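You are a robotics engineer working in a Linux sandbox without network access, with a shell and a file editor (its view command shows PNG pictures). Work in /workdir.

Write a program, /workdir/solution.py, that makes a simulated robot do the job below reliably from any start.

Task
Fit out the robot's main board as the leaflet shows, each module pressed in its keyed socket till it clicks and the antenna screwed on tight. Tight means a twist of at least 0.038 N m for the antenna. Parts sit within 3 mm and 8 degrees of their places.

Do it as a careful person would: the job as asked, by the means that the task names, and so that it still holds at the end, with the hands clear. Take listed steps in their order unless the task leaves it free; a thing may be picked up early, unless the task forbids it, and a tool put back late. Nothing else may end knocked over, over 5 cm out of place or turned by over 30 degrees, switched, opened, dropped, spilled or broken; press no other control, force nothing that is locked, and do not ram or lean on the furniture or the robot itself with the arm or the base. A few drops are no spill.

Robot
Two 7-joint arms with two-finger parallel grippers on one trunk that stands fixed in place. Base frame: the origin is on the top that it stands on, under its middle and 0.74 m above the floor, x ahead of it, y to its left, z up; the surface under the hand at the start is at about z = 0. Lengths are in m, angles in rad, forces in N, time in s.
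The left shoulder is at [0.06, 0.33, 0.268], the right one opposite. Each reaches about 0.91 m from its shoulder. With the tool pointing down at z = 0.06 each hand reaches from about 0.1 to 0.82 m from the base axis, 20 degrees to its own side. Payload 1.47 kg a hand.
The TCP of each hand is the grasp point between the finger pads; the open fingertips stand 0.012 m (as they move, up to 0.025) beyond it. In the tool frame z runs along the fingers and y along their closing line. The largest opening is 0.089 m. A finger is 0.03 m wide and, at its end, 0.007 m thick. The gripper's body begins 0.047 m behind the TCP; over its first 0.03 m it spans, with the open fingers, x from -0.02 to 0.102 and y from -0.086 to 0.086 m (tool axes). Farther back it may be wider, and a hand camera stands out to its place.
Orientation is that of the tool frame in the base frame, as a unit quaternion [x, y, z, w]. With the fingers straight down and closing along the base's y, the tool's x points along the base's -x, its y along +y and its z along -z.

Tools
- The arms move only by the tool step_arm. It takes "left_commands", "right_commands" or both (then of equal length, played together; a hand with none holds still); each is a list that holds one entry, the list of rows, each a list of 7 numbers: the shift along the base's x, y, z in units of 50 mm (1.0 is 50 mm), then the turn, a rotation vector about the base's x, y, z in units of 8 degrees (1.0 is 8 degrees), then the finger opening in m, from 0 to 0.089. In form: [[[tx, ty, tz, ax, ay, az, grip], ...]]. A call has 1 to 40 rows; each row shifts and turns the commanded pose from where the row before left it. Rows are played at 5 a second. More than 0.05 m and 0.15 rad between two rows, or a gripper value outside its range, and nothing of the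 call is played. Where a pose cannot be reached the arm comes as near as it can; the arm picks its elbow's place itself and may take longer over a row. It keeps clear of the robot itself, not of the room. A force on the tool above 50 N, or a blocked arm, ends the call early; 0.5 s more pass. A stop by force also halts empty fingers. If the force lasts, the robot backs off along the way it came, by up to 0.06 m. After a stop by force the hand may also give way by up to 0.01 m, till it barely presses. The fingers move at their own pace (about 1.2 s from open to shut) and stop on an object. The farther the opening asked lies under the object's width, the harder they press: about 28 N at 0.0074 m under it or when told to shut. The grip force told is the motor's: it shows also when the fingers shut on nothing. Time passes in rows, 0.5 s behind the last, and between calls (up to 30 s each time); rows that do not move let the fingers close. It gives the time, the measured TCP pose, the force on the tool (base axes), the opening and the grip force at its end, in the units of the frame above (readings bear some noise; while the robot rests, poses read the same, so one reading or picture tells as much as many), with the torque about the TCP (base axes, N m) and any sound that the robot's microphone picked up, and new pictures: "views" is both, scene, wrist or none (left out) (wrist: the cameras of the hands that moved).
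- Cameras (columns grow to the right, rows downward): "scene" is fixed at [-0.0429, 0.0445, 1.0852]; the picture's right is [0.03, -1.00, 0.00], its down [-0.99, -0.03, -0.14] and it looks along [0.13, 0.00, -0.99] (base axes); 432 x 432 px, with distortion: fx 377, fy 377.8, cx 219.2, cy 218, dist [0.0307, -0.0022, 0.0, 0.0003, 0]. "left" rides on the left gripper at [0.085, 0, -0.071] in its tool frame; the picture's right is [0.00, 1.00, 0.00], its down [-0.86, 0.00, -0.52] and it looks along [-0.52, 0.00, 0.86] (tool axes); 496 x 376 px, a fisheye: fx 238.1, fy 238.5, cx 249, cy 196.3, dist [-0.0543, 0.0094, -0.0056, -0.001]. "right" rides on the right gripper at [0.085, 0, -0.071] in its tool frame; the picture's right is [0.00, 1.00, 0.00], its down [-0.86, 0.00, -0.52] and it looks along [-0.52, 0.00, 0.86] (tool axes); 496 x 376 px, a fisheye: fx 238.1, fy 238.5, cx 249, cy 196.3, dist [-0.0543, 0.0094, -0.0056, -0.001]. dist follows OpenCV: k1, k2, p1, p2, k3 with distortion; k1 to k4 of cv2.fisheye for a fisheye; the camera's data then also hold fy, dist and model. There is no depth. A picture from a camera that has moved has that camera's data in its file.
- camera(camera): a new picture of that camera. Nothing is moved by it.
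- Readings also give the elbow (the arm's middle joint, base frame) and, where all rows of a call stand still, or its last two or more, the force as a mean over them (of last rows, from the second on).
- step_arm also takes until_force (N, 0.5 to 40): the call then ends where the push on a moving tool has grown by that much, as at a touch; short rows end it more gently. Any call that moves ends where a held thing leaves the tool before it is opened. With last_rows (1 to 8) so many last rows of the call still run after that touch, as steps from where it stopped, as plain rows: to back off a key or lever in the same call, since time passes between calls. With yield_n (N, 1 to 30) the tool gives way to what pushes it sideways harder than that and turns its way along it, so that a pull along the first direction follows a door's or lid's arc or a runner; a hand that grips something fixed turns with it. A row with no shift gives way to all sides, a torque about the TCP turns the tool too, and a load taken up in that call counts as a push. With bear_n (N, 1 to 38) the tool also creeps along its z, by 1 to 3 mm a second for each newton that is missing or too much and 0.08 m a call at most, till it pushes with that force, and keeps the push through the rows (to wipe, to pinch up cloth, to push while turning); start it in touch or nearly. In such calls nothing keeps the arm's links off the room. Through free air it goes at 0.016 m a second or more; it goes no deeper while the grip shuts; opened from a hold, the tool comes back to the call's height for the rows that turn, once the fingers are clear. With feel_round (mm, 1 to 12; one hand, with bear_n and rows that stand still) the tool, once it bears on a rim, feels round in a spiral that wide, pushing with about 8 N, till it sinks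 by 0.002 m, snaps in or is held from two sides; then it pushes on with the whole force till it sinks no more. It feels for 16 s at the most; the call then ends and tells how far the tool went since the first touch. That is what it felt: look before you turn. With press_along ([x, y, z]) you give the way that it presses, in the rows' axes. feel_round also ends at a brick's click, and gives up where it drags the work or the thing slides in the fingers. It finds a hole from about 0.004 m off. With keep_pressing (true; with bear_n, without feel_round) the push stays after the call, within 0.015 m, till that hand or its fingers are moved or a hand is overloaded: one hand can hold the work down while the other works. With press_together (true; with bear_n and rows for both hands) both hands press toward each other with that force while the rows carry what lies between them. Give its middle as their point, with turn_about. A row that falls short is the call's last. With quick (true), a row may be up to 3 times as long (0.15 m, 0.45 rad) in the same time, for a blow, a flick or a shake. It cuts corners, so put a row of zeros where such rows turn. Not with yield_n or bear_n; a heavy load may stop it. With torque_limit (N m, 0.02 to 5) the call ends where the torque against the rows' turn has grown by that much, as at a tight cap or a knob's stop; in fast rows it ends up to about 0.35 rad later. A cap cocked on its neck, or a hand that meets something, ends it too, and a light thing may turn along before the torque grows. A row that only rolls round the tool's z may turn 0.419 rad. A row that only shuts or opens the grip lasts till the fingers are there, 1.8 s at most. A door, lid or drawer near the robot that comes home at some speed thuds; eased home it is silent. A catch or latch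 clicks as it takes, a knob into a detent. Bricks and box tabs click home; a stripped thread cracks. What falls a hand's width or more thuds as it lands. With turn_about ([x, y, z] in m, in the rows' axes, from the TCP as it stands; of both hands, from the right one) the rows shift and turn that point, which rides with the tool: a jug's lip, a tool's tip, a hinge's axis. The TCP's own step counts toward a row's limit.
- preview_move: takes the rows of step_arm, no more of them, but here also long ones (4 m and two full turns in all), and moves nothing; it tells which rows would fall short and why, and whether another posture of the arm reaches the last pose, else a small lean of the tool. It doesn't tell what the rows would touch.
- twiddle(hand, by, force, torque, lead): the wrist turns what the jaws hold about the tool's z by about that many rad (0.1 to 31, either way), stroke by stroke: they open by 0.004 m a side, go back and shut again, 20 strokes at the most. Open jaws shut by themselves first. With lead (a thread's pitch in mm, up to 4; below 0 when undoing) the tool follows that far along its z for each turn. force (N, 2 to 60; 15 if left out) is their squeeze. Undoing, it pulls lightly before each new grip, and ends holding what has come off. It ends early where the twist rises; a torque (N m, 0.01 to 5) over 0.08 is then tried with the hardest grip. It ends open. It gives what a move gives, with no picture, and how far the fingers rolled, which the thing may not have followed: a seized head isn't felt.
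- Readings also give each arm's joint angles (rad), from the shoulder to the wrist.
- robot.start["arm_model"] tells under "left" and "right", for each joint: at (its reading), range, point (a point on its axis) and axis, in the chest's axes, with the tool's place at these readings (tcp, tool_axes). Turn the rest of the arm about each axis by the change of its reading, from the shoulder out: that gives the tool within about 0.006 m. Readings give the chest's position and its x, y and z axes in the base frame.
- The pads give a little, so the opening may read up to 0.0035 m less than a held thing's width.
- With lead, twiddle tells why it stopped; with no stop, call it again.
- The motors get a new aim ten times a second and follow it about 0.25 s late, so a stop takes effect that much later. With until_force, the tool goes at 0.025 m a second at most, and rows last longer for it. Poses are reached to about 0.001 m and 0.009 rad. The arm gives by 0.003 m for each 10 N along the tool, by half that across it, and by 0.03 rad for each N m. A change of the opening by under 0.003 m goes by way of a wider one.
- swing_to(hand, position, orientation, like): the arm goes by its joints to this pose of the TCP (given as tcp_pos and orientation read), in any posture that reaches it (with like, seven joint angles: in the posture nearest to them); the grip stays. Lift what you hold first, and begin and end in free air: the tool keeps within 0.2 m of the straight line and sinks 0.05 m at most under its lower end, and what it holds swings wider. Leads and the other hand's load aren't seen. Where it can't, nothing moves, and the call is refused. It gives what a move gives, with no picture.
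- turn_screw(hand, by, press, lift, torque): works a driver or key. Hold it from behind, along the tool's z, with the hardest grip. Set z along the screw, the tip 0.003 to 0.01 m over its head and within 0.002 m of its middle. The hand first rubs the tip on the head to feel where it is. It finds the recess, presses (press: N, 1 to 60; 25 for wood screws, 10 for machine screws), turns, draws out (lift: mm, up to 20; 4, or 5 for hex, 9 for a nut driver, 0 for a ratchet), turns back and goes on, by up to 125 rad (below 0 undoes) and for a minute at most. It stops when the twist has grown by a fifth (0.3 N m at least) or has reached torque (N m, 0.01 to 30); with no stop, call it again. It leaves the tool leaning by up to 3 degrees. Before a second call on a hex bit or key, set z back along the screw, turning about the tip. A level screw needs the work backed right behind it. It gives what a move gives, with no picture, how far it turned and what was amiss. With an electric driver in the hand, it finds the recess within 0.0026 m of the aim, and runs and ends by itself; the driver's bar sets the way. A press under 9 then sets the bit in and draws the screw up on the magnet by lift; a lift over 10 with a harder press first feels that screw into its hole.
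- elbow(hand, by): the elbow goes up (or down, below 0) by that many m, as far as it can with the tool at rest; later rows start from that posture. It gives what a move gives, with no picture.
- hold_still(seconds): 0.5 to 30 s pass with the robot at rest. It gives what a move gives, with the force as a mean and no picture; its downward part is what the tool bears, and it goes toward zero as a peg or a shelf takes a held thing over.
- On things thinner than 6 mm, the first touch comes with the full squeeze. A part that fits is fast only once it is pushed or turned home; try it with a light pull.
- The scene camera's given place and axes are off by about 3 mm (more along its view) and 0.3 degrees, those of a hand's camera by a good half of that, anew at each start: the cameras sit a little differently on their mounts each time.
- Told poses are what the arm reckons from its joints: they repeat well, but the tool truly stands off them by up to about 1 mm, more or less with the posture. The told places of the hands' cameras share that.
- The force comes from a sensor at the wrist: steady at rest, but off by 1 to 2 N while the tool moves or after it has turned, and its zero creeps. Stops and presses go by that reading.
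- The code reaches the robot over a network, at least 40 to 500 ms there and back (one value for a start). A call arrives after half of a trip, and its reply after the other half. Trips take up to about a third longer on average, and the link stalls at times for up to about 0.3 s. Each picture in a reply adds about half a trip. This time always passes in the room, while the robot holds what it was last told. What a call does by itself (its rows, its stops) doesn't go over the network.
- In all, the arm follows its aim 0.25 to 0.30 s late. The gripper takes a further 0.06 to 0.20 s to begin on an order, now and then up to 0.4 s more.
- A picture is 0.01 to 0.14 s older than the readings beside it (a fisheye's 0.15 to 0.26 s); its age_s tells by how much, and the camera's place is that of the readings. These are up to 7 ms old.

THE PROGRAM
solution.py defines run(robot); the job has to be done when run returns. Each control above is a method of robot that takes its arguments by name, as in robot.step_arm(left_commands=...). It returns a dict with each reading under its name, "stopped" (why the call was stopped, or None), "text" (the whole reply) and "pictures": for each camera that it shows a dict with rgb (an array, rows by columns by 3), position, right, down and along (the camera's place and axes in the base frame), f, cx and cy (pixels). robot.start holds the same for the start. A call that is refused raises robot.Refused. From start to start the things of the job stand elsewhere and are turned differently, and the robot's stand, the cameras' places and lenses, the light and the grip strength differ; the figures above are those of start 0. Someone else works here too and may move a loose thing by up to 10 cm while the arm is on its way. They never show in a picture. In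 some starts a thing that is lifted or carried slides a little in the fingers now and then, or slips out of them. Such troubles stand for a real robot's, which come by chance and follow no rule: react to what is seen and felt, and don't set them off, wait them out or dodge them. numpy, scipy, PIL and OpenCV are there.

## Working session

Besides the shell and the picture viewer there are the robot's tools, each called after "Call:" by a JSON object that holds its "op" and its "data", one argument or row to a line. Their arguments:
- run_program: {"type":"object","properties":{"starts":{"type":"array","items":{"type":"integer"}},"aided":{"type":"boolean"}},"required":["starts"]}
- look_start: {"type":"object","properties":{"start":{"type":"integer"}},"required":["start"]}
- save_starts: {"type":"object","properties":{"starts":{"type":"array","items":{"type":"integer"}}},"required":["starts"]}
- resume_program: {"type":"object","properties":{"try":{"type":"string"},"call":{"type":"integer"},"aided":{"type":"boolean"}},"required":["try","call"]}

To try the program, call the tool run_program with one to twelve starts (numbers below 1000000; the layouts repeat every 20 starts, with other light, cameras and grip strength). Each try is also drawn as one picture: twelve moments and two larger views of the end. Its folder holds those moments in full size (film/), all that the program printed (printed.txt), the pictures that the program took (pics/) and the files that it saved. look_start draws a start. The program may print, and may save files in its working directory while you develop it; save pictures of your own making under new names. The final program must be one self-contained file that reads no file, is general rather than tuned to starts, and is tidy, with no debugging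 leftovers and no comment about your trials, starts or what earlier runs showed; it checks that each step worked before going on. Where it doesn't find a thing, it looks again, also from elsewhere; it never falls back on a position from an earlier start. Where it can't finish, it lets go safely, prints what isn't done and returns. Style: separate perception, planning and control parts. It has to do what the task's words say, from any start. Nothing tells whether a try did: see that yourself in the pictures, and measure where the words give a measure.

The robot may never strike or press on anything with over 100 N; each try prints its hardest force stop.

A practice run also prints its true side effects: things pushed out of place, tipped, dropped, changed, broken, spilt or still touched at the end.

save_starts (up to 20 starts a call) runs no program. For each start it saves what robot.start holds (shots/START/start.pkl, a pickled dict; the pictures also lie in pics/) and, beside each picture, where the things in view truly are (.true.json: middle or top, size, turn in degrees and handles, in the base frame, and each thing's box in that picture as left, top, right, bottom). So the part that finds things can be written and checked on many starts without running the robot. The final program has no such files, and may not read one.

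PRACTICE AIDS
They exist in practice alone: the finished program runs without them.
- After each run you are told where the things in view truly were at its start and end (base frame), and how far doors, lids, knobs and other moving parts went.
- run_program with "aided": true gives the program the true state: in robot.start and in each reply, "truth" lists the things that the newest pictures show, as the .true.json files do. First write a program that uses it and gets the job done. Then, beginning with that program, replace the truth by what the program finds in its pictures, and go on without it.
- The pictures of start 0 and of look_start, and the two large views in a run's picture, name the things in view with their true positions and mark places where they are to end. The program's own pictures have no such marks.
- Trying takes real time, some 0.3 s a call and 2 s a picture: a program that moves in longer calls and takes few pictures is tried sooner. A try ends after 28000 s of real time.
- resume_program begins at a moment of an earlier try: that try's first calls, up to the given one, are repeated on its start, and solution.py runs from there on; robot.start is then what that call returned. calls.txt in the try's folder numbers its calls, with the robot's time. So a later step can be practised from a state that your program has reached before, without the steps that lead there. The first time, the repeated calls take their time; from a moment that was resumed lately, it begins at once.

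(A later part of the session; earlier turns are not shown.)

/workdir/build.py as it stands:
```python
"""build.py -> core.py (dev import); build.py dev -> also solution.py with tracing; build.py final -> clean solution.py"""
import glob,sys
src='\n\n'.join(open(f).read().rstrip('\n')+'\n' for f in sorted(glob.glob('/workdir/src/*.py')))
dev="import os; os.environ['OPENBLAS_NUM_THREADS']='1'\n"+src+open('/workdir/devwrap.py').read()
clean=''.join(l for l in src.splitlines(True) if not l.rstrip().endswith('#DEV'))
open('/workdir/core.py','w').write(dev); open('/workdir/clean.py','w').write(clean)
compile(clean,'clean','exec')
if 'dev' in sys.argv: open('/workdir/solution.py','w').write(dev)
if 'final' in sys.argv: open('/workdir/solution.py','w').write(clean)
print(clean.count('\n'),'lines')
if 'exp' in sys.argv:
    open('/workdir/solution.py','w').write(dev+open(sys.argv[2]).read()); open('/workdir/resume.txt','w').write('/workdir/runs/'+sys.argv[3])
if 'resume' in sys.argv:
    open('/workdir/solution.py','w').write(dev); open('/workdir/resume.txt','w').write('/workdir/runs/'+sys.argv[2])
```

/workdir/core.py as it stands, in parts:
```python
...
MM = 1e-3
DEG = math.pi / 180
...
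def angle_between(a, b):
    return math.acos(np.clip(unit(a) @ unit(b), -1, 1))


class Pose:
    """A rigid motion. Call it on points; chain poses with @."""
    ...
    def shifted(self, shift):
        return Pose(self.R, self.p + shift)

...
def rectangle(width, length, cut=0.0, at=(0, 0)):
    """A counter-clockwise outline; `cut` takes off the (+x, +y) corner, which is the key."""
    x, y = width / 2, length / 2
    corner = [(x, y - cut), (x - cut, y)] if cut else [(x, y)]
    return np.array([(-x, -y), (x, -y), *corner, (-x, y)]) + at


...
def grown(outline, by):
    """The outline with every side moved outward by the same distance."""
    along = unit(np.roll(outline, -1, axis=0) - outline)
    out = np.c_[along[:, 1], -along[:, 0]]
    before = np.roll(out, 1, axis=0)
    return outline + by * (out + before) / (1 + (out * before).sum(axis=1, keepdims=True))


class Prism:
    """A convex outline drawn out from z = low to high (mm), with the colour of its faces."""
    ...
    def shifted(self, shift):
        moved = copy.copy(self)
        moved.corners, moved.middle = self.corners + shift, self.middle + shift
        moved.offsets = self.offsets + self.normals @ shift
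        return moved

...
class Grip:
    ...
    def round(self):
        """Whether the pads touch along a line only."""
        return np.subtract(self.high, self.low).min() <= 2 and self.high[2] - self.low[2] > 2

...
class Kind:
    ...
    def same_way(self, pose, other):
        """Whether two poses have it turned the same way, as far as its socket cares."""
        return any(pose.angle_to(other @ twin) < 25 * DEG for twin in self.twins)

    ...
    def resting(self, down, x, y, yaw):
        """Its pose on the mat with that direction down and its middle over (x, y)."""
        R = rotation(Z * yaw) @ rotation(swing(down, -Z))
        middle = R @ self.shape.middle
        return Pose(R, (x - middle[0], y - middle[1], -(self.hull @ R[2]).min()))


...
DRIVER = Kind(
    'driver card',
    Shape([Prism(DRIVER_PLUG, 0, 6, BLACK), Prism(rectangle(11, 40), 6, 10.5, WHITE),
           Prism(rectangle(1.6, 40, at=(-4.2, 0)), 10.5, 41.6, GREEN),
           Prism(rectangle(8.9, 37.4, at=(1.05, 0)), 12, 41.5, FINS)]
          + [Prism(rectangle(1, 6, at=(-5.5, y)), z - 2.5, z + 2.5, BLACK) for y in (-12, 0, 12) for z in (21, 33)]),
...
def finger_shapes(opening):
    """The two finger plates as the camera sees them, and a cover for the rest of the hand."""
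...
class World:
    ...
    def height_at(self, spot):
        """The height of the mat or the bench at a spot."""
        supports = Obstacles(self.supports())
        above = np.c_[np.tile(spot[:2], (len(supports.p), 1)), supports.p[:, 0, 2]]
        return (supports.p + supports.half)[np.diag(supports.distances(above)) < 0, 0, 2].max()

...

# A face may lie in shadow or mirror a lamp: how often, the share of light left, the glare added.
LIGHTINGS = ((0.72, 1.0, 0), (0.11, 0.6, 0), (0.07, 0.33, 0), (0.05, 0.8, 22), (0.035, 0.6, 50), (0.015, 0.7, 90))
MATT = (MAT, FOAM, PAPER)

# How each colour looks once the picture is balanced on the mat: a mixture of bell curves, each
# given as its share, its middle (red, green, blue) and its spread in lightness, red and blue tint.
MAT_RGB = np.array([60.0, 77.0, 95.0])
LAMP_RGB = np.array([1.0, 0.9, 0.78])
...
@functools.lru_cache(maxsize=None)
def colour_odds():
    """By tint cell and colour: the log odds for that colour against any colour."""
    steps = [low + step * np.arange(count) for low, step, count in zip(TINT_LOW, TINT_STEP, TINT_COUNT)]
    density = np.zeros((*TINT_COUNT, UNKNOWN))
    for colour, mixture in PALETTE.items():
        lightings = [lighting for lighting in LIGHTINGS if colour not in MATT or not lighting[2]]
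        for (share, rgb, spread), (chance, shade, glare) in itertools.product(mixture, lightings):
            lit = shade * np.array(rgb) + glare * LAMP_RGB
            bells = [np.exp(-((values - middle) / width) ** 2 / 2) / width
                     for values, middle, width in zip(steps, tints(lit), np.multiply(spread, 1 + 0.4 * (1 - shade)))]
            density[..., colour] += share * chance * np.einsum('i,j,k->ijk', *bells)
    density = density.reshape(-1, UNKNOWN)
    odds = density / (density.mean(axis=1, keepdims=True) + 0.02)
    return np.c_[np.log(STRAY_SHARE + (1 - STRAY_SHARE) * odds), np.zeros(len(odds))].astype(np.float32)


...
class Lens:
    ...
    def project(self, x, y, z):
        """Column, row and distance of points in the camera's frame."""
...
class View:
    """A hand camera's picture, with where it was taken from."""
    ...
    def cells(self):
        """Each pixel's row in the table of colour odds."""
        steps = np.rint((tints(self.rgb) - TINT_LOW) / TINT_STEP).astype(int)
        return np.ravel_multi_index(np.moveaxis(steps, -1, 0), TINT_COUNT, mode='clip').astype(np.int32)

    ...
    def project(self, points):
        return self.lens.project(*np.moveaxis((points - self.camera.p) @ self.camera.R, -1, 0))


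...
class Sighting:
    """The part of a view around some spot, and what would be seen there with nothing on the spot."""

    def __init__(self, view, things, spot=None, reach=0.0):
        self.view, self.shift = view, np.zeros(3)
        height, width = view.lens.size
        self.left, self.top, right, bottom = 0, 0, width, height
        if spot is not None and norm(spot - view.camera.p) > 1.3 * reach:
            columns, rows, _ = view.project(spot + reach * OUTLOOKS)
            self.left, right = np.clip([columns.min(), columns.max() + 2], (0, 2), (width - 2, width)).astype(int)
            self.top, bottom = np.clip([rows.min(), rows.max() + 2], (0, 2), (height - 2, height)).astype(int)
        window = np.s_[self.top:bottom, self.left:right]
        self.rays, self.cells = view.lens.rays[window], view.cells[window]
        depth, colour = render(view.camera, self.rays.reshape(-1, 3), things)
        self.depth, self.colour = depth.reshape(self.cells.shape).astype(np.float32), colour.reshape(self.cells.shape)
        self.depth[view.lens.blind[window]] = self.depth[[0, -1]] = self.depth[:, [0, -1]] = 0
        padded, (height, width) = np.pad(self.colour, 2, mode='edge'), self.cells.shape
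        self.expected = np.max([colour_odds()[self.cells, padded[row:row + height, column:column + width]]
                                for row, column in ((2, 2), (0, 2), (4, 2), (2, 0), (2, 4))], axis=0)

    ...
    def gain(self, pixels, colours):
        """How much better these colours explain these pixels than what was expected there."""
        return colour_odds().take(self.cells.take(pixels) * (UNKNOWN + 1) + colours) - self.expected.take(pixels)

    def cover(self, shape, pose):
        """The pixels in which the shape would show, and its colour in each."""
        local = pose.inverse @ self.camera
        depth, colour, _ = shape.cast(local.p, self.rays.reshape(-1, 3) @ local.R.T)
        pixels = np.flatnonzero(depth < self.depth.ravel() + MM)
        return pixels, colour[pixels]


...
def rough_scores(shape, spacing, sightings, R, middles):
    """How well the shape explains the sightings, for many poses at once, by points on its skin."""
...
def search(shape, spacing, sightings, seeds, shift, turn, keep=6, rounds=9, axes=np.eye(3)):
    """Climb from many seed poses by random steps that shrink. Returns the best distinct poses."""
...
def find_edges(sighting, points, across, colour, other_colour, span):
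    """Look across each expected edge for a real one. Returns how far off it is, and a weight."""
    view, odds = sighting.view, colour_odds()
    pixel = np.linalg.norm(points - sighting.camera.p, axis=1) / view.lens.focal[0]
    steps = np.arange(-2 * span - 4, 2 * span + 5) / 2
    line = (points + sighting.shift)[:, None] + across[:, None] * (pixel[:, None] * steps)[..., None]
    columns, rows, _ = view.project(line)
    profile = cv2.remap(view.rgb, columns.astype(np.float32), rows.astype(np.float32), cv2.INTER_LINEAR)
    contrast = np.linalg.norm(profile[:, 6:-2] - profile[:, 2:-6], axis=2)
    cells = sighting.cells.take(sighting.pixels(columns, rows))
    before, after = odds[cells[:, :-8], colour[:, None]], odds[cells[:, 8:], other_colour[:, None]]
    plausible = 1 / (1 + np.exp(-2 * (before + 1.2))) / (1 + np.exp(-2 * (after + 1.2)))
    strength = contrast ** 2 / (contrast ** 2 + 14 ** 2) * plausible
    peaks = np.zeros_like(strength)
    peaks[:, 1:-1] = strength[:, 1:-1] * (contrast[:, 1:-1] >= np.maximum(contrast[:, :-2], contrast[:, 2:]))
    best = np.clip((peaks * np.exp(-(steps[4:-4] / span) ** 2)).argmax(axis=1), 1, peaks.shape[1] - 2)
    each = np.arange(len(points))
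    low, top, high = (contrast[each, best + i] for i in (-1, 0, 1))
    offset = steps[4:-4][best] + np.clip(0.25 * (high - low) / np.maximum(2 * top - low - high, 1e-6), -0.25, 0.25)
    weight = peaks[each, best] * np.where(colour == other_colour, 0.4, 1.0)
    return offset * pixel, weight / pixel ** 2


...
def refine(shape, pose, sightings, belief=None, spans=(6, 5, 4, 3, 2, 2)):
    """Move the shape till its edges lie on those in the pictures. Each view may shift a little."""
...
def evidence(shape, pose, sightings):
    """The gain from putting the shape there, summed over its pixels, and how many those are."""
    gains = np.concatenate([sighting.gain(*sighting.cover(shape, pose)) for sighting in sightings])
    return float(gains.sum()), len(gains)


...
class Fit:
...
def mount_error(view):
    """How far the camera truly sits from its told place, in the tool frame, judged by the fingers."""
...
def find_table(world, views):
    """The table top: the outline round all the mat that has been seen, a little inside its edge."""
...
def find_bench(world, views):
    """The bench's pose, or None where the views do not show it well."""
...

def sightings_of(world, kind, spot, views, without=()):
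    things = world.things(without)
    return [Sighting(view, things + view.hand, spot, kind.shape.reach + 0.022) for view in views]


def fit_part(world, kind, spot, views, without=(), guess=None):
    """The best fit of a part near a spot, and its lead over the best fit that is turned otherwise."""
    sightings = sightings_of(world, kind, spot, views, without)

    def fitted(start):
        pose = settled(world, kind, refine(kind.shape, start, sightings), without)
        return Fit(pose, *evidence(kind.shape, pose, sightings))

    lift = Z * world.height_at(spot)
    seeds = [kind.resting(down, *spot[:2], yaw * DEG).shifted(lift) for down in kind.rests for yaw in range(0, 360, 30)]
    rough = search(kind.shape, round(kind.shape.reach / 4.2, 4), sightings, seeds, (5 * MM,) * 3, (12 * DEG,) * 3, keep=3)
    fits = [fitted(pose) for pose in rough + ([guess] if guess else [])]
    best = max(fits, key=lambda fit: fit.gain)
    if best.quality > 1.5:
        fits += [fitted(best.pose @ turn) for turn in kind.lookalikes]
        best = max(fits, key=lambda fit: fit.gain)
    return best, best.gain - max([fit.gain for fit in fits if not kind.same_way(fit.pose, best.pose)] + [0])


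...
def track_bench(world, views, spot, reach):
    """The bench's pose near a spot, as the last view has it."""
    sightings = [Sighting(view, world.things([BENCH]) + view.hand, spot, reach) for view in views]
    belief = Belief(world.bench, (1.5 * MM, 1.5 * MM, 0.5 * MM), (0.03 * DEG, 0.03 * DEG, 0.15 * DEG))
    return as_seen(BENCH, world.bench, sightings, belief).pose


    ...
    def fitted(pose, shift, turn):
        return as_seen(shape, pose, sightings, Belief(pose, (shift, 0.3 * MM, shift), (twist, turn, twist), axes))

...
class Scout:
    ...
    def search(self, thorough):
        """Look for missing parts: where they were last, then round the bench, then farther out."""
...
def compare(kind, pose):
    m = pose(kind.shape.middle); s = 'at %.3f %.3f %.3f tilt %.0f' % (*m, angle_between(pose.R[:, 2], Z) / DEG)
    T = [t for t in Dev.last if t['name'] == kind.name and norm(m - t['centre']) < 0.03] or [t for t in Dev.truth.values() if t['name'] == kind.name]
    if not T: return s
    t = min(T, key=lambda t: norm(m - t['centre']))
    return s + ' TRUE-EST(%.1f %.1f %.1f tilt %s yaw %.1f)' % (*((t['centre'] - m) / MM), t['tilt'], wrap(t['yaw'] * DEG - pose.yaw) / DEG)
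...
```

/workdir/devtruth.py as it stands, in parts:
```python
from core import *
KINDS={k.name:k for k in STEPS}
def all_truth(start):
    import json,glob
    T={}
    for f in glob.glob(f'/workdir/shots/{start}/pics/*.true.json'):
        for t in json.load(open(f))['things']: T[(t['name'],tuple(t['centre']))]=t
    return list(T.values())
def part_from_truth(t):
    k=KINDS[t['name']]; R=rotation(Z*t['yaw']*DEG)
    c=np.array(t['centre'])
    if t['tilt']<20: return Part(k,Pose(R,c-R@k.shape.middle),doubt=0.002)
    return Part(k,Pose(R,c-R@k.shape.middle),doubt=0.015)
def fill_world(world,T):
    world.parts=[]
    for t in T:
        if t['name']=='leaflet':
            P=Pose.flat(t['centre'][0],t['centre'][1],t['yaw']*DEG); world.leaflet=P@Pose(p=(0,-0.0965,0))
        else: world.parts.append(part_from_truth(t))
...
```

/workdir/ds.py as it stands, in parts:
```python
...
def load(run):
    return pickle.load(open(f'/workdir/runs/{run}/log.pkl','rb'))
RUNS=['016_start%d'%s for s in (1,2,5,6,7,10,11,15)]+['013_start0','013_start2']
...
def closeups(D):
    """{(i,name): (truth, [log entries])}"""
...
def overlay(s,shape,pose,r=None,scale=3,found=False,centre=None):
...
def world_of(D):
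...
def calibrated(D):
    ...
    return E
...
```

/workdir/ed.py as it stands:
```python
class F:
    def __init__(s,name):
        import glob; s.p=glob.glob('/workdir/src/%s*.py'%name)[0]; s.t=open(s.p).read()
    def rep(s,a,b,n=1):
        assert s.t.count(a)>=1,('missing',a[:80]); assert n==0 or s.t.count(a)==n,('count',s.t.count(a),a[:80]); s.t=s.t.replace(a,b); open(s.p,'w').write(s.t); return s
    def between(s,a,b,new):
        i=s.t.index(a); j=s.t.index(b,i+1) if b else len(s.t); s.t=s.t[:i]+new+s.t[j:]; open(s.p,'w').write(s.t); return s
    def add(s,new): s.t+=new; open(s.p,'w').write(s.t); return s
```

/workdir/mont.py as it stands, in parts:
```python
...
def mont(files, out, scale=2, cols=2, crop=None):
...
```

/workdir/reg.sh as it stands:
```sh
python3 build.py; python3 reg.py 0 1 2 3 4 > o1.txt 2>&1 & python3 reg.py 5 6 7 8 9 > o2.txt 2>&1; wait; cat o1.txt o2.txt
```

```bash
cd /workdir; python3 - <<'E'
from ed import F
F('28').between("# A face may lie","# How each colour",'''# A face may lie in shadow or mirror a lamp: how often, the share of light left, the glare added.
# Unknown things are told apart best by their usual colours; known ones are followed in any light.
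USUAL_LIGHT = ((0.9, 1.0, 0), (0.08, 0.6, 0), (0.02, 0.35, 0))
ANY_LIGHT = ((0.55, 1.0, 0), (0.17, 0.6, 0), (0.16, 0.33, 0), (0.06, 0.8, 22), (0.045, 0.6, 50), (0.015, 0.7, 90))
MATT = (MAT, FOAM, PAPER)

''')
f=F('30')
f.rep("def colour_odds():","def colour_odds(light=USUAL_LIGHT):").rep("[lighting for lighting in LIGHTINGS if","[lighting for lighting in light if")
f.rep("def __init__(self, view, things, spot=None, reach=0.0):\n        self.view, self.shift = view, np.zeros(3)","def __init__(self, view, things, spot=None, reach=0.0, light=USUAL_LIGHT):\n        self.view, self.shift, self.odds = view, np.zeros(3), colour_odds(light)")
f.rep("np.max([colour_odds()[self.cells,","np.max([self.odds[self.cells,").rep("return colour_odds().take(self.cells","return self.odds.take(self.cells")
F('32').rep("view, odds = sighting.view, colour_odds()","view, odds = sighting.view, sighting.odds")
F('34').rep('''def sightings_of(world, kind, spot, views, without=()):
    things = world.things(without)
    return [Sighting(view, things + view.hand, spot, kind.shape.reach + 0.022) for view in views]''','''def sightings_of(world, kind, spot, views, without=(), light=ANY_LIGHT):
    things = world.things(without)
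    return [Sighting(view, things + view.hand, spot, kind.shape.reach + 0.022, light) for view in views]''')
F('34').rep("sightings = sightings_of(world, kind, spot, views, without)\n","sightings = sightings_of(world, kind, spot, views, without, USUAL_LIGHT)\n")
F('36').rep("view.hand, spot, reach) for view in views]","view.hand, spot, reach, ANY_LIGHT) for view in views]")
E
time bash reg.sh
```

```text
2488 lines
016_start1 t 16 missing []
  OFF relay [ 0.2776 -0.4405  0.0117] d 5.1 tilt 78/0 yawerr 2
  OFF driver card [0.3591 0.0651 0.019 ] d 2.0 tilt 90/0 yawerr 1
   close q [2.6 2.7 2.7 2.9] lead [ 124.  541. 1022. 1156.] tilt err [1.4 1.8 3.5]
016_start2 t 16 missing ['relay', 'capacitor']
  OFF gyro module [0.0184 0.1075 0.0081] d 2.5 tilt 0/0 yawerr 177
   close q [3.1 4.1 4.2 4.5] lead [ 298.  561.  574. 2295.] tilt err [0. 0. 0.]
016_start5 t 16 missing []
  OFF relay [ 0.4242 -0.2443  0.0151] d 1.8 tilt 0/0 yawerr 178
   close q [3.6 3.8 4.  4. ] lead [ 729. 1602. 1739. 2155.] tilt err [0. 0. 0.]
016_start6 t 16 missing []
   close q [3.7 3.8 4.3 4.3] lead [1037. 1451. 1906. 2335.] tilt err [0.  0.  0.1]
016_start7 t 19 missing []
   close q [1.1 3.5 3.9 4. ] lead [ 121. 1924. 1928. 2562.] tilt err [0.  0.2 1.8]
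016_start10 t 15 missing []
  OFF relay [ 0.2901 -0.1666  0.0132] d 3.3 tilt 50/0 yawerr 90
   close q [3.5 3.6 3.7 4.2] lead [1623. 1639. 1956. 2142.] tilt err [1.7 1.8 4.2]
016_start11 t 14 missing []
  CLOSE BAD gyro module d 2.5 tilt 56/66 yawerr 0 q 4.0 lead 448
   close q [3.7 3.8 4.  4. ] lead [ 448. 1062. 2030. 2330.] tilt err [0.  1.6 9.7]
016_start15 t 16 missing []
   close q [3.3 3.6 3.9 3.9] lead [ 868. 1234. 1359. 2066.] tilt err [0.8 1.  1.4]
013_start0 t 30 missing ['gyro module', 'relay', 'fuse']
  CLOSE BAD driver card d 1.5 tilt 89/0 yawerr 1 q 2.1 lead 1224
   close q [2.1 4.  4.1 4.3] lead [1059. 1224. 1246. 1508.] tilt err [ 0.   4.  88.9]
013_start2 t 47 missing ['relay', 'capacitor', 'driver card', 'radio module']
  OFF fuse [0.1704 0.1098 0.0167] d 4.3 tilt 172/180 yawerr 88
  OFF gyro module [0.0166 0.1072 0.0071] d 1.3 tilt 0/0 yawerr 173
   close q [1.5 1.6 3.7 4.2] lead [ 776.  910. 1130. 1220.] tilt err [0.  0.  0.1]
real	3m0.096s
user	5m14.259s
sys	0m3.884s
```

```bash
cd /workdir; cat > t10.py <<'E'
from ds import *
from core import *
from devtruth import *
import core
core.trace=lambda *a:None
ims=[]
for ri in (0,8,4):
    r=RUNS[ri]; D=load(r); W=world_of(D); E=calibrated(D); fill_world(W,D['truth']); W.parts=[]
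    vs=[l['view'] for l in D['log'] if l['tag'] in('rise','high','survey')]
    W.table=find_table(W,vs); W.bench=find_bench(W,vs[:5]) or W.bench
    for (i,nm),(t,ls) in closeups(D).items():
        if nm!='driver card': continue
        k=KINDS[nm]; c=np.array(t['centre'])
        fit,lead=fit_part(W,k,c,[l['view'] for l in ls])
        print(r,i,t,'q %.1f lead %.0f'%(fit.quality,lead), angle_between(fit.pose.R[:,2],Z)/DEG)
        if fit.quality<3:
            S=sightings_of(W,k,c,[l['view'] for l in ls]); p=refine(k.shape,fit.pose,S)
            ims+=[overlay(s,k.shape,p,70,2) for s in S]
mont(ims[:18],'v/a.png',1,6)
E
python3 t10.py | cut -c1-250
```

```text
016_start1 7 {'name': 'driver card', 'centre': [0.228, 0.252, 0.006], 'size': [0.011, 0.04, 0.041], 'yaw': -26.0, 'tilt': 92, 'foot_top_z': [0.0, 0.013]} q 4.3 lead 31581 90.95588765264156
016_start1 8 {'name': 'driver card', 'centre': [0.251, 0.176, 0.025], 'size': [0.011, 0.04, 0.041], 'yaw': -13.0, 'tilt': 0, 'foot_top_z': [0.004, 0.046]} q 2.5 lead 1448 0.4761249848135816
016_start1 10 {'name': 'driver card', 'centre': [0.314, 0.07, 0.023], 'size': [0.011, 0.04, 0.041], 'yaw': 17.0, 'tilt': 8, 'foot_top_z': [-0.001, 0.046]} q 2.9 lead 2522 8.299421330130347
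016_start1 9 {'name': 'driver card', 'centre': [0.359, 0.065, 0.021], 'size': [0.011, 0.04, 0.041], 'yaw': -117.0, 'tilt': 0, 'foot_top_z': [0.0, 0.042]} q 2.9 lead 39 89.68012666879156
013_start0 8 {'name': 'driver card', 'centre': [0.289, 0.334, 0.025], 'size': [0.011, 0.04, 0.041], 'yaw': 107.0, 'tilt': 0, 'foot_top_z': [0.004, 0.046]} q 2.0 lead 1287 90.54933896583088
016_start7 9 {'name': 'driver card', 'centre': [0.457, 0.327, 0.021], 'size': [0.011, 0.04, 0.041], 'yaw': -113.0, 'tilt': 0, 'foot_top_z': [0.0, 0.042]} q 4.2 lead 10887 0.00011459665254114654
016_start7 8 {'name': 'driver card', 'centre': [0.434, 0.217, 0.006], 'size': [0.011, 0.04, 0.041], 'yaw': -177.0, 'tilt': 90, 'foot_top_z': [0.0, 0.011]} q 4.5 lead 30389 89.89162294249911
016_start7 10 {'name': 'driver card', 'centre': [0.462, 0.193, 0.021], 'size': [0.011, 0.04, 0.041], 'yaw': 122.0, 'tilt': 0, 'foot_top_z': [0.0, 0.042]} q 4.3 lead 8621 0.00011459347208369784
016_start7 7 {'name': 'driver card', 'centre': [0.089, 0.132, 0.021], 'size': [0.011, 0.04, 0.041], 'yaw': 49.0, 'tilt': 0, 'foot_top_z': [0.0, 0.042]} q 3.9 lead 8363 0.00011459665254114654
```

View /workdir/v/a.png

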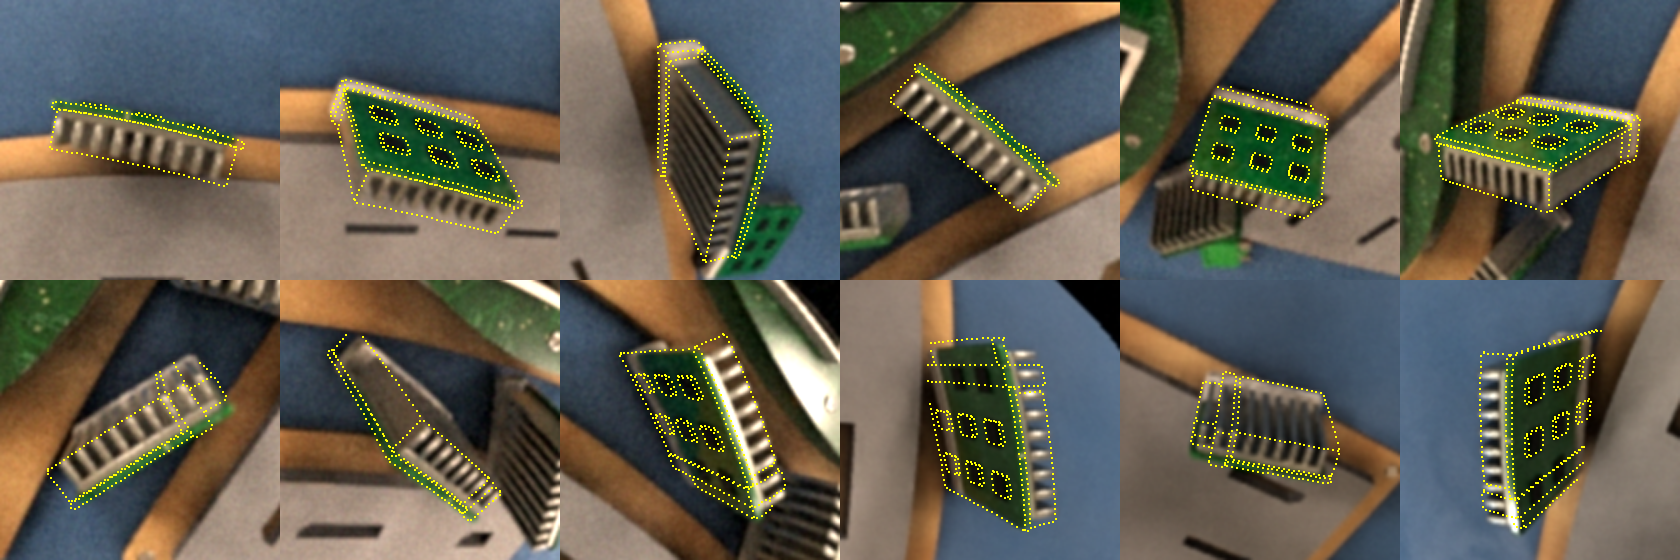

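```bash
cd /workdir; python3 - <<'E'
from ed import F
F('34').between("    lift = Z * world.height_at(spot)\n","def views_of",'''    def climbed(seeds, size, **options):
        return search(kind.shape, round(kind.shape.reach / 4.2, 4), sightings, seeds, (size * 5 * MM,) * 3,
                      (size * 12 * DEG,) * 3, **options)

    lift = Z * world.height_at(spot)
    seeds = [kind.resting(down, *spot[:2], yaw * DEG).shifted(lift) for down in kind.rests for yaw in range(0, 360, 30)]
    fits = [fitted(pose) for pose in climbed(seeds, 1.0, keep=3) + ([guess] if guess else [])]
    best = max(fits, key=lambda fit: fit.gain)
    if best.quality > 1.5:
        fits += [fitted(climbed([best.pose @ turn], 0.4, keep=1, rounds=6)[0]) for turn in kind.lookalikes]
        best = max(fits, key=lambda fit: fit.gain)
    return best, best.gain - max([fit.gain for fit in fits if not kind.same_way(fit.pose, best.pose)] + [0])


''')
E
python3 build.py; sed -i 's/        if fit.quality<3:/        for ft in [0]: pass\n        if fit.quality<3:/' t10.py; python3 t10.py | cut -c1-20,150-250
```

```text
2491 lines
016_start1 7 {'name'13]} q 4.3 lead 28578 90.95588765264156
016_start1 8 {'name'046]} q 2.5 lead 1014 0.4761249848135816
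016_start1 10 {'name046]} q 2.9 lead 2522 8.299421330130347
016_start1 9 {'name'42]} q 2.8 lead 36 0.20769813239938195
013_start0 8 {'name'046]} q 2.0 lead 870 90.54933896583088
016_start7 9 {'name'42]} q 4.2 lead 10887 0.00011459665254114654
016_start7 8 {'name'011]} q 4.5 lead 30771 89.89162294249911
016_start7 10 {'name42]} q 4.3 lead 8560 0.00011459347208369784
016_start7 7 {'name']} q 3.9 lead 8315 0.00011459665254114654
```

```bash
cd /workdir; cat > t11.py <<'E'
from ds import *
from core import *
from devtruth import *
import core
core.trace=lambda *a:None
ims=[]
def gainmap(s,k,p,r=70,scale=2):
    px,col=s.cover(k.shape,p); g=np.zeros(s.view.lens.size); h=np.zeros(s.cells.size); h[px]=s.gain(px,col); g[s.top:s.top+s.cells.shape[0],s.left:s.left+s.cells.shape[1]]=h.reshape(s.cells.shape)
    im=np.stack([g*0,np.clip(g,0,6)*42,np.clip(-g,0,6)*42],-1).astype('u1')
    u,w,_=s.view.project(p(k.shape.middle)); im=cv2.warpAffine(im,np.float32([[1,0,r-int(u)],[0,1,r-int(w)]]),(2*r,2*r))
    return cv2.resize(im,None,fx=scale,fy=scale,interpolation=cv2.INTER_NEAREST)
for ri,ii in ((0,9),(8,8)):
    r=RUNS[ri]; D=load(r); W=world_of(D); E=calibrated(D); fill_world(W,D['truth']); W.parts=[]
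    vs=[l['view'] for l in D['log'] if l['tag'] in('rise','high','survey')]
    W.table=find_table(W,vs); W.bench=find_bench(W,vs[:5]) or W.bench
    t,ls=closeups(D)[(ii,'driver card')]; k=DRIVER; c=np.array(t['centre'])
    S=sightings_of(W,k,c,[l['view'] for l in ls],light=USUAL_LIGHT); p=refine(k.shape,part_from_truth(t).pose,S)
    print(evidence(k.shape,p,S), compare(k,p), p(k.shape.middle)-c)
    ims+=[overlay(s,k.shape,p,70,2) for s in S]+[gainmap(s,k,p) for s in S]
    for s in S:
        px,col=s.cover(k.shape,p); print([(cc,int((col==cc).sum()),round(float(s.odds[s.cells.take(px[col==cc]),cc].mean()),1),round(float(s.expected.take(px[col==cc]).mean()),1)) for cc in np.unique(col)])
    fit,lead=fit_part(W,k,c,[l['view'] for l in ls]); print(fit.gain,fit.area)
mont(ims[:18],'v/a.png',1,6)
E
python3 t11.py | cut -c1-250
```

```text
(35935.08984375, 10580) at 0.358 0.065 0.017 tilt 0 [-0.0007  0.0001 -0.0039]
[(5, 137, 0.5, -2.7), (7, 369, 1.2, -3.0), (14, 2576, 0.3, -3.1)]
[(5, 287, 0.2, -2.6), (7, 410, 0.7, -3.1), (14, 2565, 0.9, -2.1)]
[(5, 317, 0.9, -3.1), (6, 490, 1.7, -3.2), (7, 1973, 1.7, -3.2), (14, 1456, -0.2, -1.5)]
31682.98046875 11101
(38356.8203125, 12119) at 0.288 0.334 0.021 tilt 1 [-0.0005  0.     -0.0036]
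[(5, 310, 1.1, -1.2), (6, 541, 1.8, -3.2), (7, 2352, 1.2, -3.1), (14, 1348, 0.4, -1.0)]
[(5, 271, 1.0, -2.6), (6, 21, -2.9, -2.9), (7, 226, -0.4, -2.4), (14, 2473, 1.0, -1.6)]
[(5, 368, 0.9, -1.2), (6, 557, 1.9, -3.1), (7, 2319, 1.2, -3.1), (14, 1333, 0.3, -0.8)]
25980.09765625 12680
```

View /workdir/v/a.png

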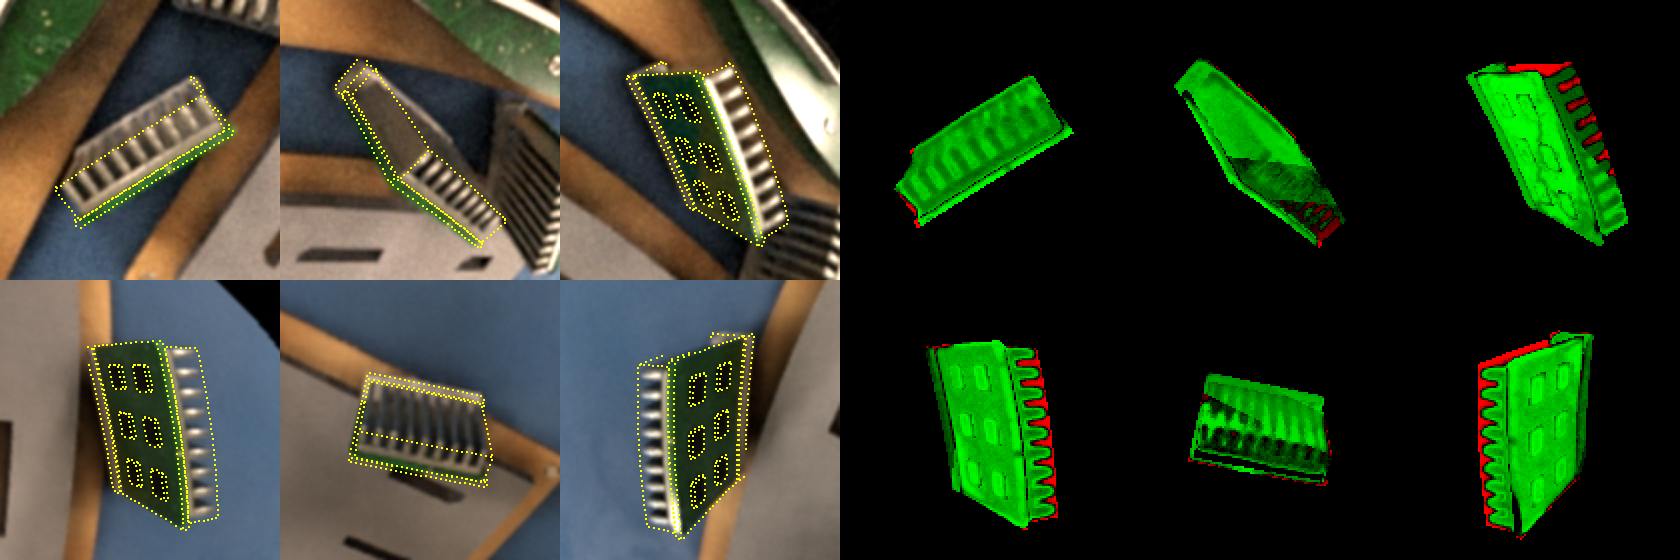

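```bash
cd /workdir; cat > t11.py <<'E'
from ds import *
from core import *
from devtruth import *
import core
core.trace=lambda *a:None
for r in RUNS:
    D=load(r); W=world_of(D); E=calibrated(D); fill_world(W,D['truth']); W.parts=[]
    vs=[l['view'] for l in D['log'] if l['tag'] in('rise','high','survey')]
    W.table=find_table(W,vs); W.bench=find_bench(W,vs[:5]) or W.bench
    out=[]
    for (i,nm),(t,ls) in closeups(D).items():
        if t['tilt']>10 or nm=='antenna': continue
        k=KINDS[nm]; c=np.array(t['centre'])
        S=sightings_of(W,k,c,[l['view'] for l in ls],light=USUAL_LIGHT); p=refine(k.shape,part_from_truth(t).pose,S)
        out.append('%s%s%.1f'%(nm[:3],''.join(l['arm'][0] for l in ls)[:1].upper(),(p(k.shape.middle)-c)[2]/MM))
    print(r,{a[0]:np.round(e/MM,1) for a,e in E.items()},' '.join(out))
E
python3 t11.py | cut -c1-250
```

```text
016_start1 {'l': array([0.7, 0.5, 3.8]), 'r': array([ 4. ,  1.5, -5.1])} fusL-3.4 driL-3.2 driL-3.2 driL-3.9 capL-3.7 gyrL-3.6 capL-4.8 relR-0.0
016_start2 {'l': array([-2.7,  2.8,  1.2]), 'r': array([-1. , -1.4, -0.8])} driR-1.5 gyrR-0.0 driR-2.0 capR0.1 capR-0.8
016_start5 {'l': array([-0.3, -0.8, -0.4]), 'r': array([ 0.8, -1.3, -0.8])} driL-0.2 driL-0.3 fusL0.4 fusL0.4 driL0.4 driL-0.2 relL0.6 capL0.7 radR0.1 capR0.8
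016_start6 {'l': array([-2. ,  1.8,  3.1]), 'r': array([ 0.2,  1.1, -0.8])} fusL1.3 driL-0.1 driL-0.2 gyrL0.7 driL-0.1 driL0.0 radL0.7 relL1.0 capL0.8
016_start7 {'l': array([-0.5, -1.1,  1.4]), 'r': array([ 2.9, -0.5,  0.4])} driL0.5 fusL0.1 driL-0.3 driL1.0 gyrL0.7 fusL0.4 capL1.5 capL0.9
016_start10 {'l': array([ 0.4,  0.4, -1.4]), 'r': array([ 1.8,  0.1, -2.1])} driL-0.4 driL-0.5 driL-1.0 driL-0.4 relL0.7 gyrL-0.2 capL0.9 capL-0.4 radR-0.3
016_start11 {'l': array([-0. ,  0. ,  1.6]), 'r': array([-1.2,  0. ,  2.1])} driL0.3 driL0.5 driL-1.4 driL0.0 fusL0.4 fusL0.5 capL0.3 radL0.5 relR0.1
016_start15 {'l': array([-1.9, -1.1,  1.5]), 'r': array([ 0.8,  0.8, -2.4])} fusR0.4 fusR0.3 driR-0.1 gyrR0.3 driR-1.6 capR0.9 driR-0.8 relR0.3 capR1.0 radR-0.7
013_start0 {'l': array([-0.8,  0.4, -0.6]), 'r': array([-0.4,  0.3,  4.4])} driR-3.6 gyrR-4.4 fusR-4.2 fusR-1.5 capR-1.1 capL1.4 radL0.2 relL0.7 proR-4.6
013_start2 {'l': array([-2.7,  2.8,  1.1]), 'r': array([-1. , -1.4, -0.9])} driR-1.2 driR-1.6 gyrR-1.2 driL0.6 capL0.9 proL0.5 relR-0.2 radR-1.2
```

```bash
cd /workdir; cat > t11.py <<'E'
from ds import *
from core import *
ims=[]
for ri,a in ((0,'left'),(8,'right'),(0,'right'),(3,'left')):
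    D=load(RUNS[ri]); L=[l for l in D['log'] if l['arm']==a]
    print(RUNS[ri],a,[(round(l['width'],3),np.round(mount_error(View(l['pic'],l['width']))/MM,1).tolist()) for l in L[:8]])
    for l in L[1:2]:
        e=mount_error(View(l['pic'],l['width'])); v=View(l['pic'],l['width'],e); (plates,_),cover=v.hand
        s=Sighting(v,[cover],v.tool.p,0.06); im=overlay(s,plates,v.tool,scale=3); ims.append(im[570:1050,300:1200])
mont(ims,'v/a.png',1,2)
E
python3 t11.py | cut -c1-350
```

```text
016_start1 left [(0.089, [0.6, 0.5, 3.8]), (0.089, [0.2, 0.6, 5.6]), (0.089, [0.7, 0.5, 4.1]), (0.089, [0.9, 0.4, -1.7]), (0.089, [0.8, 0.5, 3.6]), (0.089, [0.8, 0.3, -1.6]), (0.089, [0.4, 0.4, 4.4]), (0.089, [0.6, 0.4, 4.7])]
013_start0 right [(0.089, [-0.4, 0.2, 4.4]), (0.089, [-0.6, 0.3, 4.9]), (0.089, [-0.5, 0.2, 5.3]), (0.089, [0.2, 0.4, -0.8]), (0.089, [-0.0, 0.3, -0.4]), (0.089, [0.3, 0.4, -0.8]), (0.089, [-0.0, 0.4, 3.9]), (0.089, [0.2, 0.3, 3.2])]
016_start1 right [(0.089, [3.9, 1.5, -4.9]), (0.089, [3.9, 1.4, -5.1]), (0.089, [4.0, 1.5, -5.1]), (0.089, [4.0, 1.5, -5.1])]
016_start6 left [(0.089, [-2.0, 1.8, 3.2]), (0.089, [-2.1, 1.8, 3.1]), (0.089, [-2.0, 1.7, 3.1]), (0.089, [-2.0, 1.8, 3.1]), (0.089, [-2.0, 1.7, 3.0]), (0.089, [-2.1, 1.7, 3.3]), (0.089, [-2.0, 1.7, 3.2]), (0.089, [-2.2, 1.7, 3.0])]
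```

View /workdir/v/a.png

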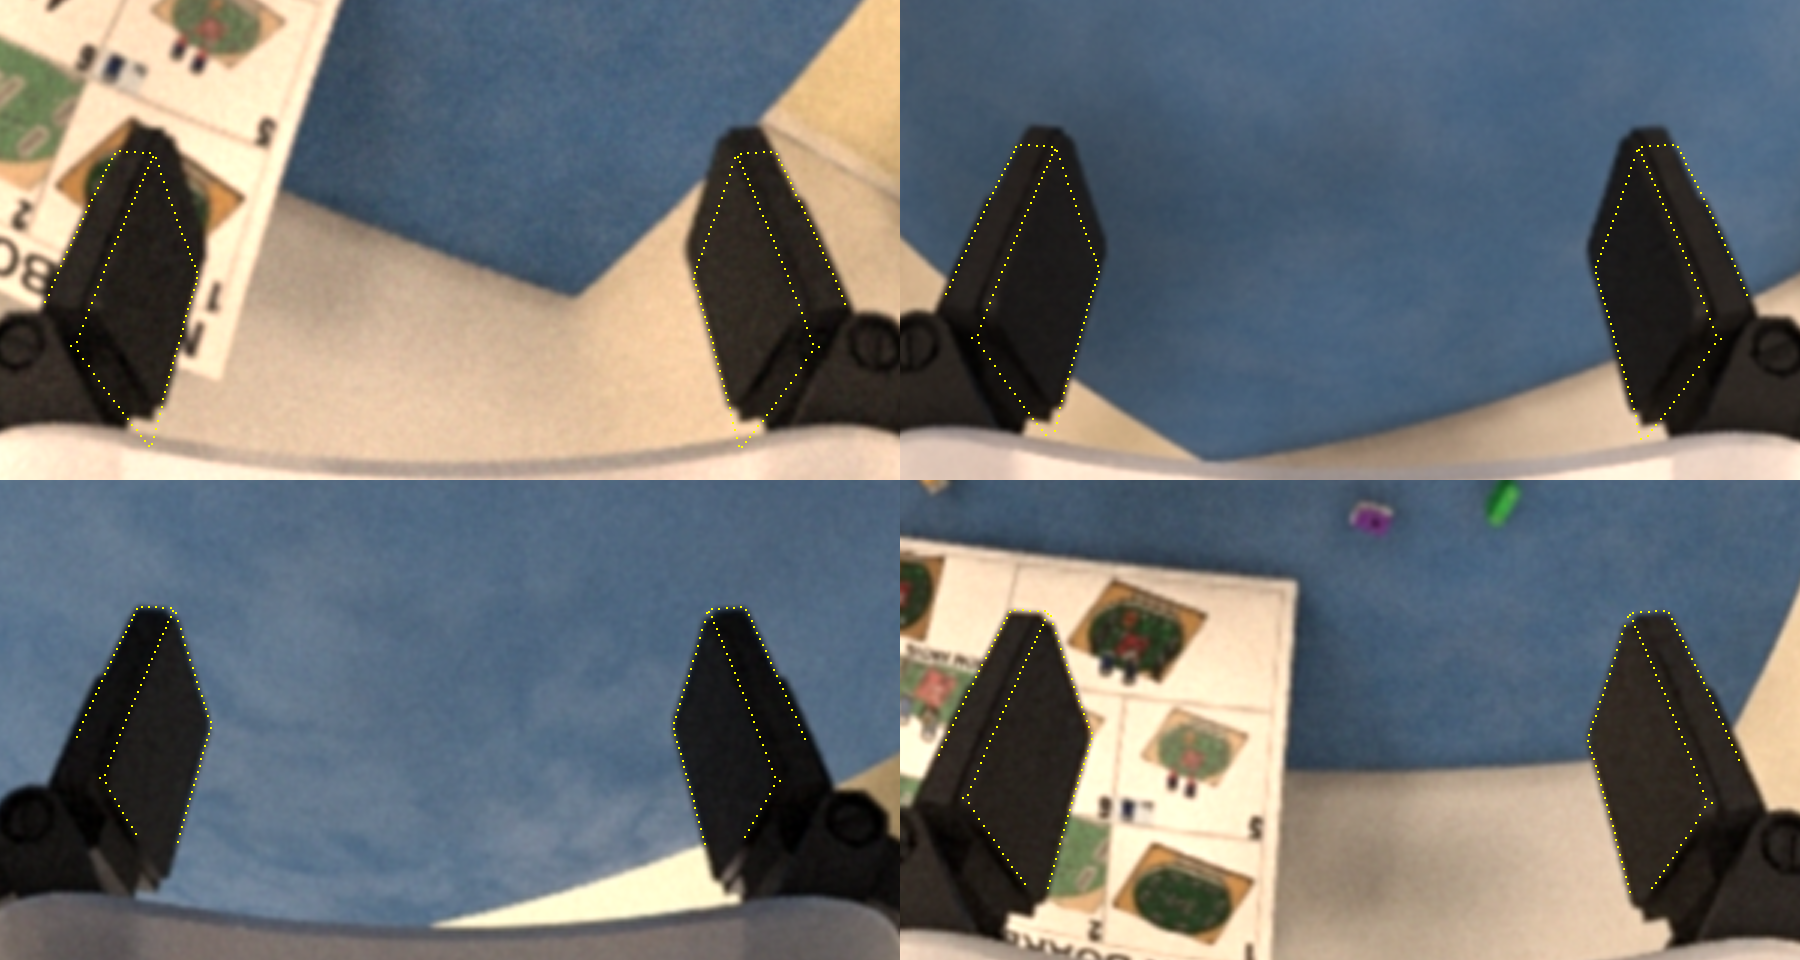

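```bash
cd /workdir; python3 - <<'E'
from ed import F
F('34').between("    places = [view.tool(shift) for shift in itertools","    pose = refine(plates",'''    places = view.tool(np.moveaxis(np.mgrid[-6:6.1:1.5, -6:6.1:1.5, -7.5:10.6:1.5], 0, -1) * MM)
    middles = places.reshape(-1, 3) + view.tool.R @ plates.middle
    scores = rough_scores(plates, 2 * MM, [sighting], np.array([view.tool.R] * len(middles)), middles)
    scores = scores.reshape(places.shape[:3])
    # The fingers are black all the way back, so what counts is that they end where the plates end.
    pose = Pose(view.tool.R, places[:, :, :-2].reshape(-1, 3)[np.argmax(scores[..., :-2] - 0.5 * scores[..., 2:])])
''')
E
python3 build.py; cat > t11.py <<'E'
from ds import *
from core import *
for r in RUNS:
  D=load(r)
  for a in ('left','right'):
    L=[l for l in D['log'] if l['arm']==a]; t=time.time()
    E=np.array([mount_error(View(l['pic'],l['width']))/MM for l in L[:12]])
    print(r,a,np.median(E,0).round(1),'worst dev',np.abs(E-np.median(E,0)).max(0).round(1),len(E),'%.2f s'%((time.time()-t)/len(E)))
E
python3 t11.py | cut -c1-350
```

```text
2493 lines
016_start1 left [ 0.9  0.4 -1.7] worst dev [3.9 1.9 3.8] 12 0.14 s
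016_start1 right [ 3.9  1.5 -5.1] worst dev [0.1 0.  0.2] 4 0.10 s
016_start2 left [-2.7  2.8  1.1] worst dev [0. 0. 0.] 1 0.10 s
016_start2 right [-1.  -1.5 -0.9] worst dev [0.2 0.1 0.1] 12 0.11 s
016_start5 left [-0.1 -0.8 -0.4] worst dev [0.1 0.1 0.1] 12 0.11 s
016_start5 right [ 0.7 -1.3 -0.6] worst dev [0.2 0.1 0.2] 9 0.11 s
016_start6 left [-2.1  1.8  3. ] worst dev [0.2 0.  0.2] 12 0.11 s
016_start6 right [ 0.2  1.1 -0.8] worst dev [0. 0. 0.] 1 0.09 s
016_start7 left [-0.5 -1.1  1.4] worst dev [0.2 0.1 0.2] 12 0.10 s
016_start7 right [ 3.  -0.5  0.4] worst dev [0. 0. 0.] 1 0.10 s
016_start10 left [ 0.5  0.4 -1.5] worst dev [0.4 0.1 0.1] 12 0.11 s
016_start10 right [ 1.8  0.1 -2.1] worst dev [0.1 0.1 0.1] 6 0.11 s
016_start11 left [0.  0.  1.6] worst dev [0.2 0.1 0.1] 12 0.10 s
016_start11 right [-1.1  0.   2.1] worst dev [0.1 0.  0.1] 6 0.10 s
016_start15 left [-1.9 -1.   1.5] worst dev [0.1 0.  0. ] 4 0.13 s
016_start15 right [-0.8  1.6 -1. ] worst dev [5.8 2.6 4.7] 12 0.10 s
013_start0 left [-0.8  0.4 -0.8] worst dev [3.8 1.9 3.3] 12 0.10 s
013_start0 right [ 0.2  0.4 -0.8] worst dev [0.2 0.1 0.1] 12 0.10 s
013_start2 left [-2.6  2.8  1.1] worst dev [0.3 0.1 0.3] 12 0.10 s
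013_start2 right [-1.  -1.4 -0.9] worst dev [0.2 0.1 0.2] 12 0.10 s
```

```bash
cd /workdir; python3 - <<'E'
from ed import F
F('34').between("    places = view.tool(np.moveaxis","    pose = refine(plates",'''    places = view.tool(np.array(list(itertools.product(np.arange(-7.5, 7.6, 1.5) * MM, repeat=3))))
    inner, outer = (rough_scores(shape, 2 * MM, [sighting], np.array([view.tool.R] * len(places)),
                                 places + view.tool.R @ shape.middle)
                    for shape in (plates, finger_shapes(view.opening, margin=2)[0]))
    pose = Pose(view.tool.R, places[np.argmax(inner - 0.5 * outer)])
''').rep('''judged by the fingers."""''','''judged by the fingers:
    they are where it is black inside their outline, and not black just outside of it."""''')
F('20').rep("def finger_shapes(opening):","def finger_shapes(opening, margin=0):").rep("plates.append(Prism(rectangle(30, 7, at=(0, side * (gap + 3.5))), tip - 37, tip, FINGER))","plates.append(Prism(grown(rectangle(30, 7, at=(0, side * (gap + 3.5))), margin), tip - 37, tip + margin, FINGER))")
F('34').rep("finger_shapes(view.opening, margin=2)","finger_shapes(round(view.opening, 4), margin=2)")
E
python3 build.py; python3 t11.py | cut -c1-350
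```

```text
2493 lines
016_start1 left [ 0.9  0.4 -1.7] worst dev [0.1 0.1 0.1] 12 0.33 s
016_start1 right [ 4.   1.5 -5.1] worst dev [0.  0.  0.2] 4 0.25 s
016_start2 left [-2.8  2.8  1.1] worst dev [0. 0. 0.] 1 0.22 s
016_start2 right [-1.  -1.5 -0.9] worst dev [0.2 0.1 0.2] 12 0.20 s
016_start5 left [-0.1 -0.8 -0.4] worst dev [0.1 0.1 0.1] 12 0.17 s
016_start5 right [ 0.8 -1.3 -0.8] worst dev [0.2 0.1 0.3] 9 0.18 s
016_start6 left [-2.1  1.7  3.1] worst dev [0.2 0.1 0.2] 12 0.19 s
016_start6 right [ 0.2  1.1 -0.8] worst dev [0. 0. 0.] 1 0.22 s
016_start7 left [-0.5 -1.1  1.4] worst dev [0.2 0.1 0.2] 12 0.23 s
016_start7 right [ 3.  -0.5  0.4] worst dev [0. 0. 0.] 1 0.22 s
016_start10 left [ 0.6  0.4 -1.5] worst dev [0.1 0.1 0.1] 12 0.20 s
016_start10 right [ 1.7  0.1 -2.1] worst dev [0.1 0.1 0.1] 6 0.21 s
016_start11 left [0.  0.  1.6] worst dev [0.2 0.1 0.1] 12 0.21 s
016_start11 right [-1.1  0.   2.1] worst dev [0.1 0.  0.1] 6 0.21 s
016_start15 left [-1.9 -1.   1.5] worst dev [0.1 0.  0. ] 4 0.27 s
016_start15 right [ 0.9  0.8 -2.5] worst dev [0.2 0.1 0.1] 12 0.22 s
013_start0 left [-0.7  0.4 -0.8] worst dev [0.2 0.1 0.2] 12 0.21 s
013_start0 right [ 0.2  0.4 -0.8] worst dev [0.2 0.1 0.1] 12 0.21 s
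013_start2 left [-2.6  2.8  1.1] worst dev [0.3 0.1 0.3] 12 0.22 s
013_start2 right [-1.  -1.4 -0.9] worst dev [0.2 0.1 0.2] 12 0.20 s
```

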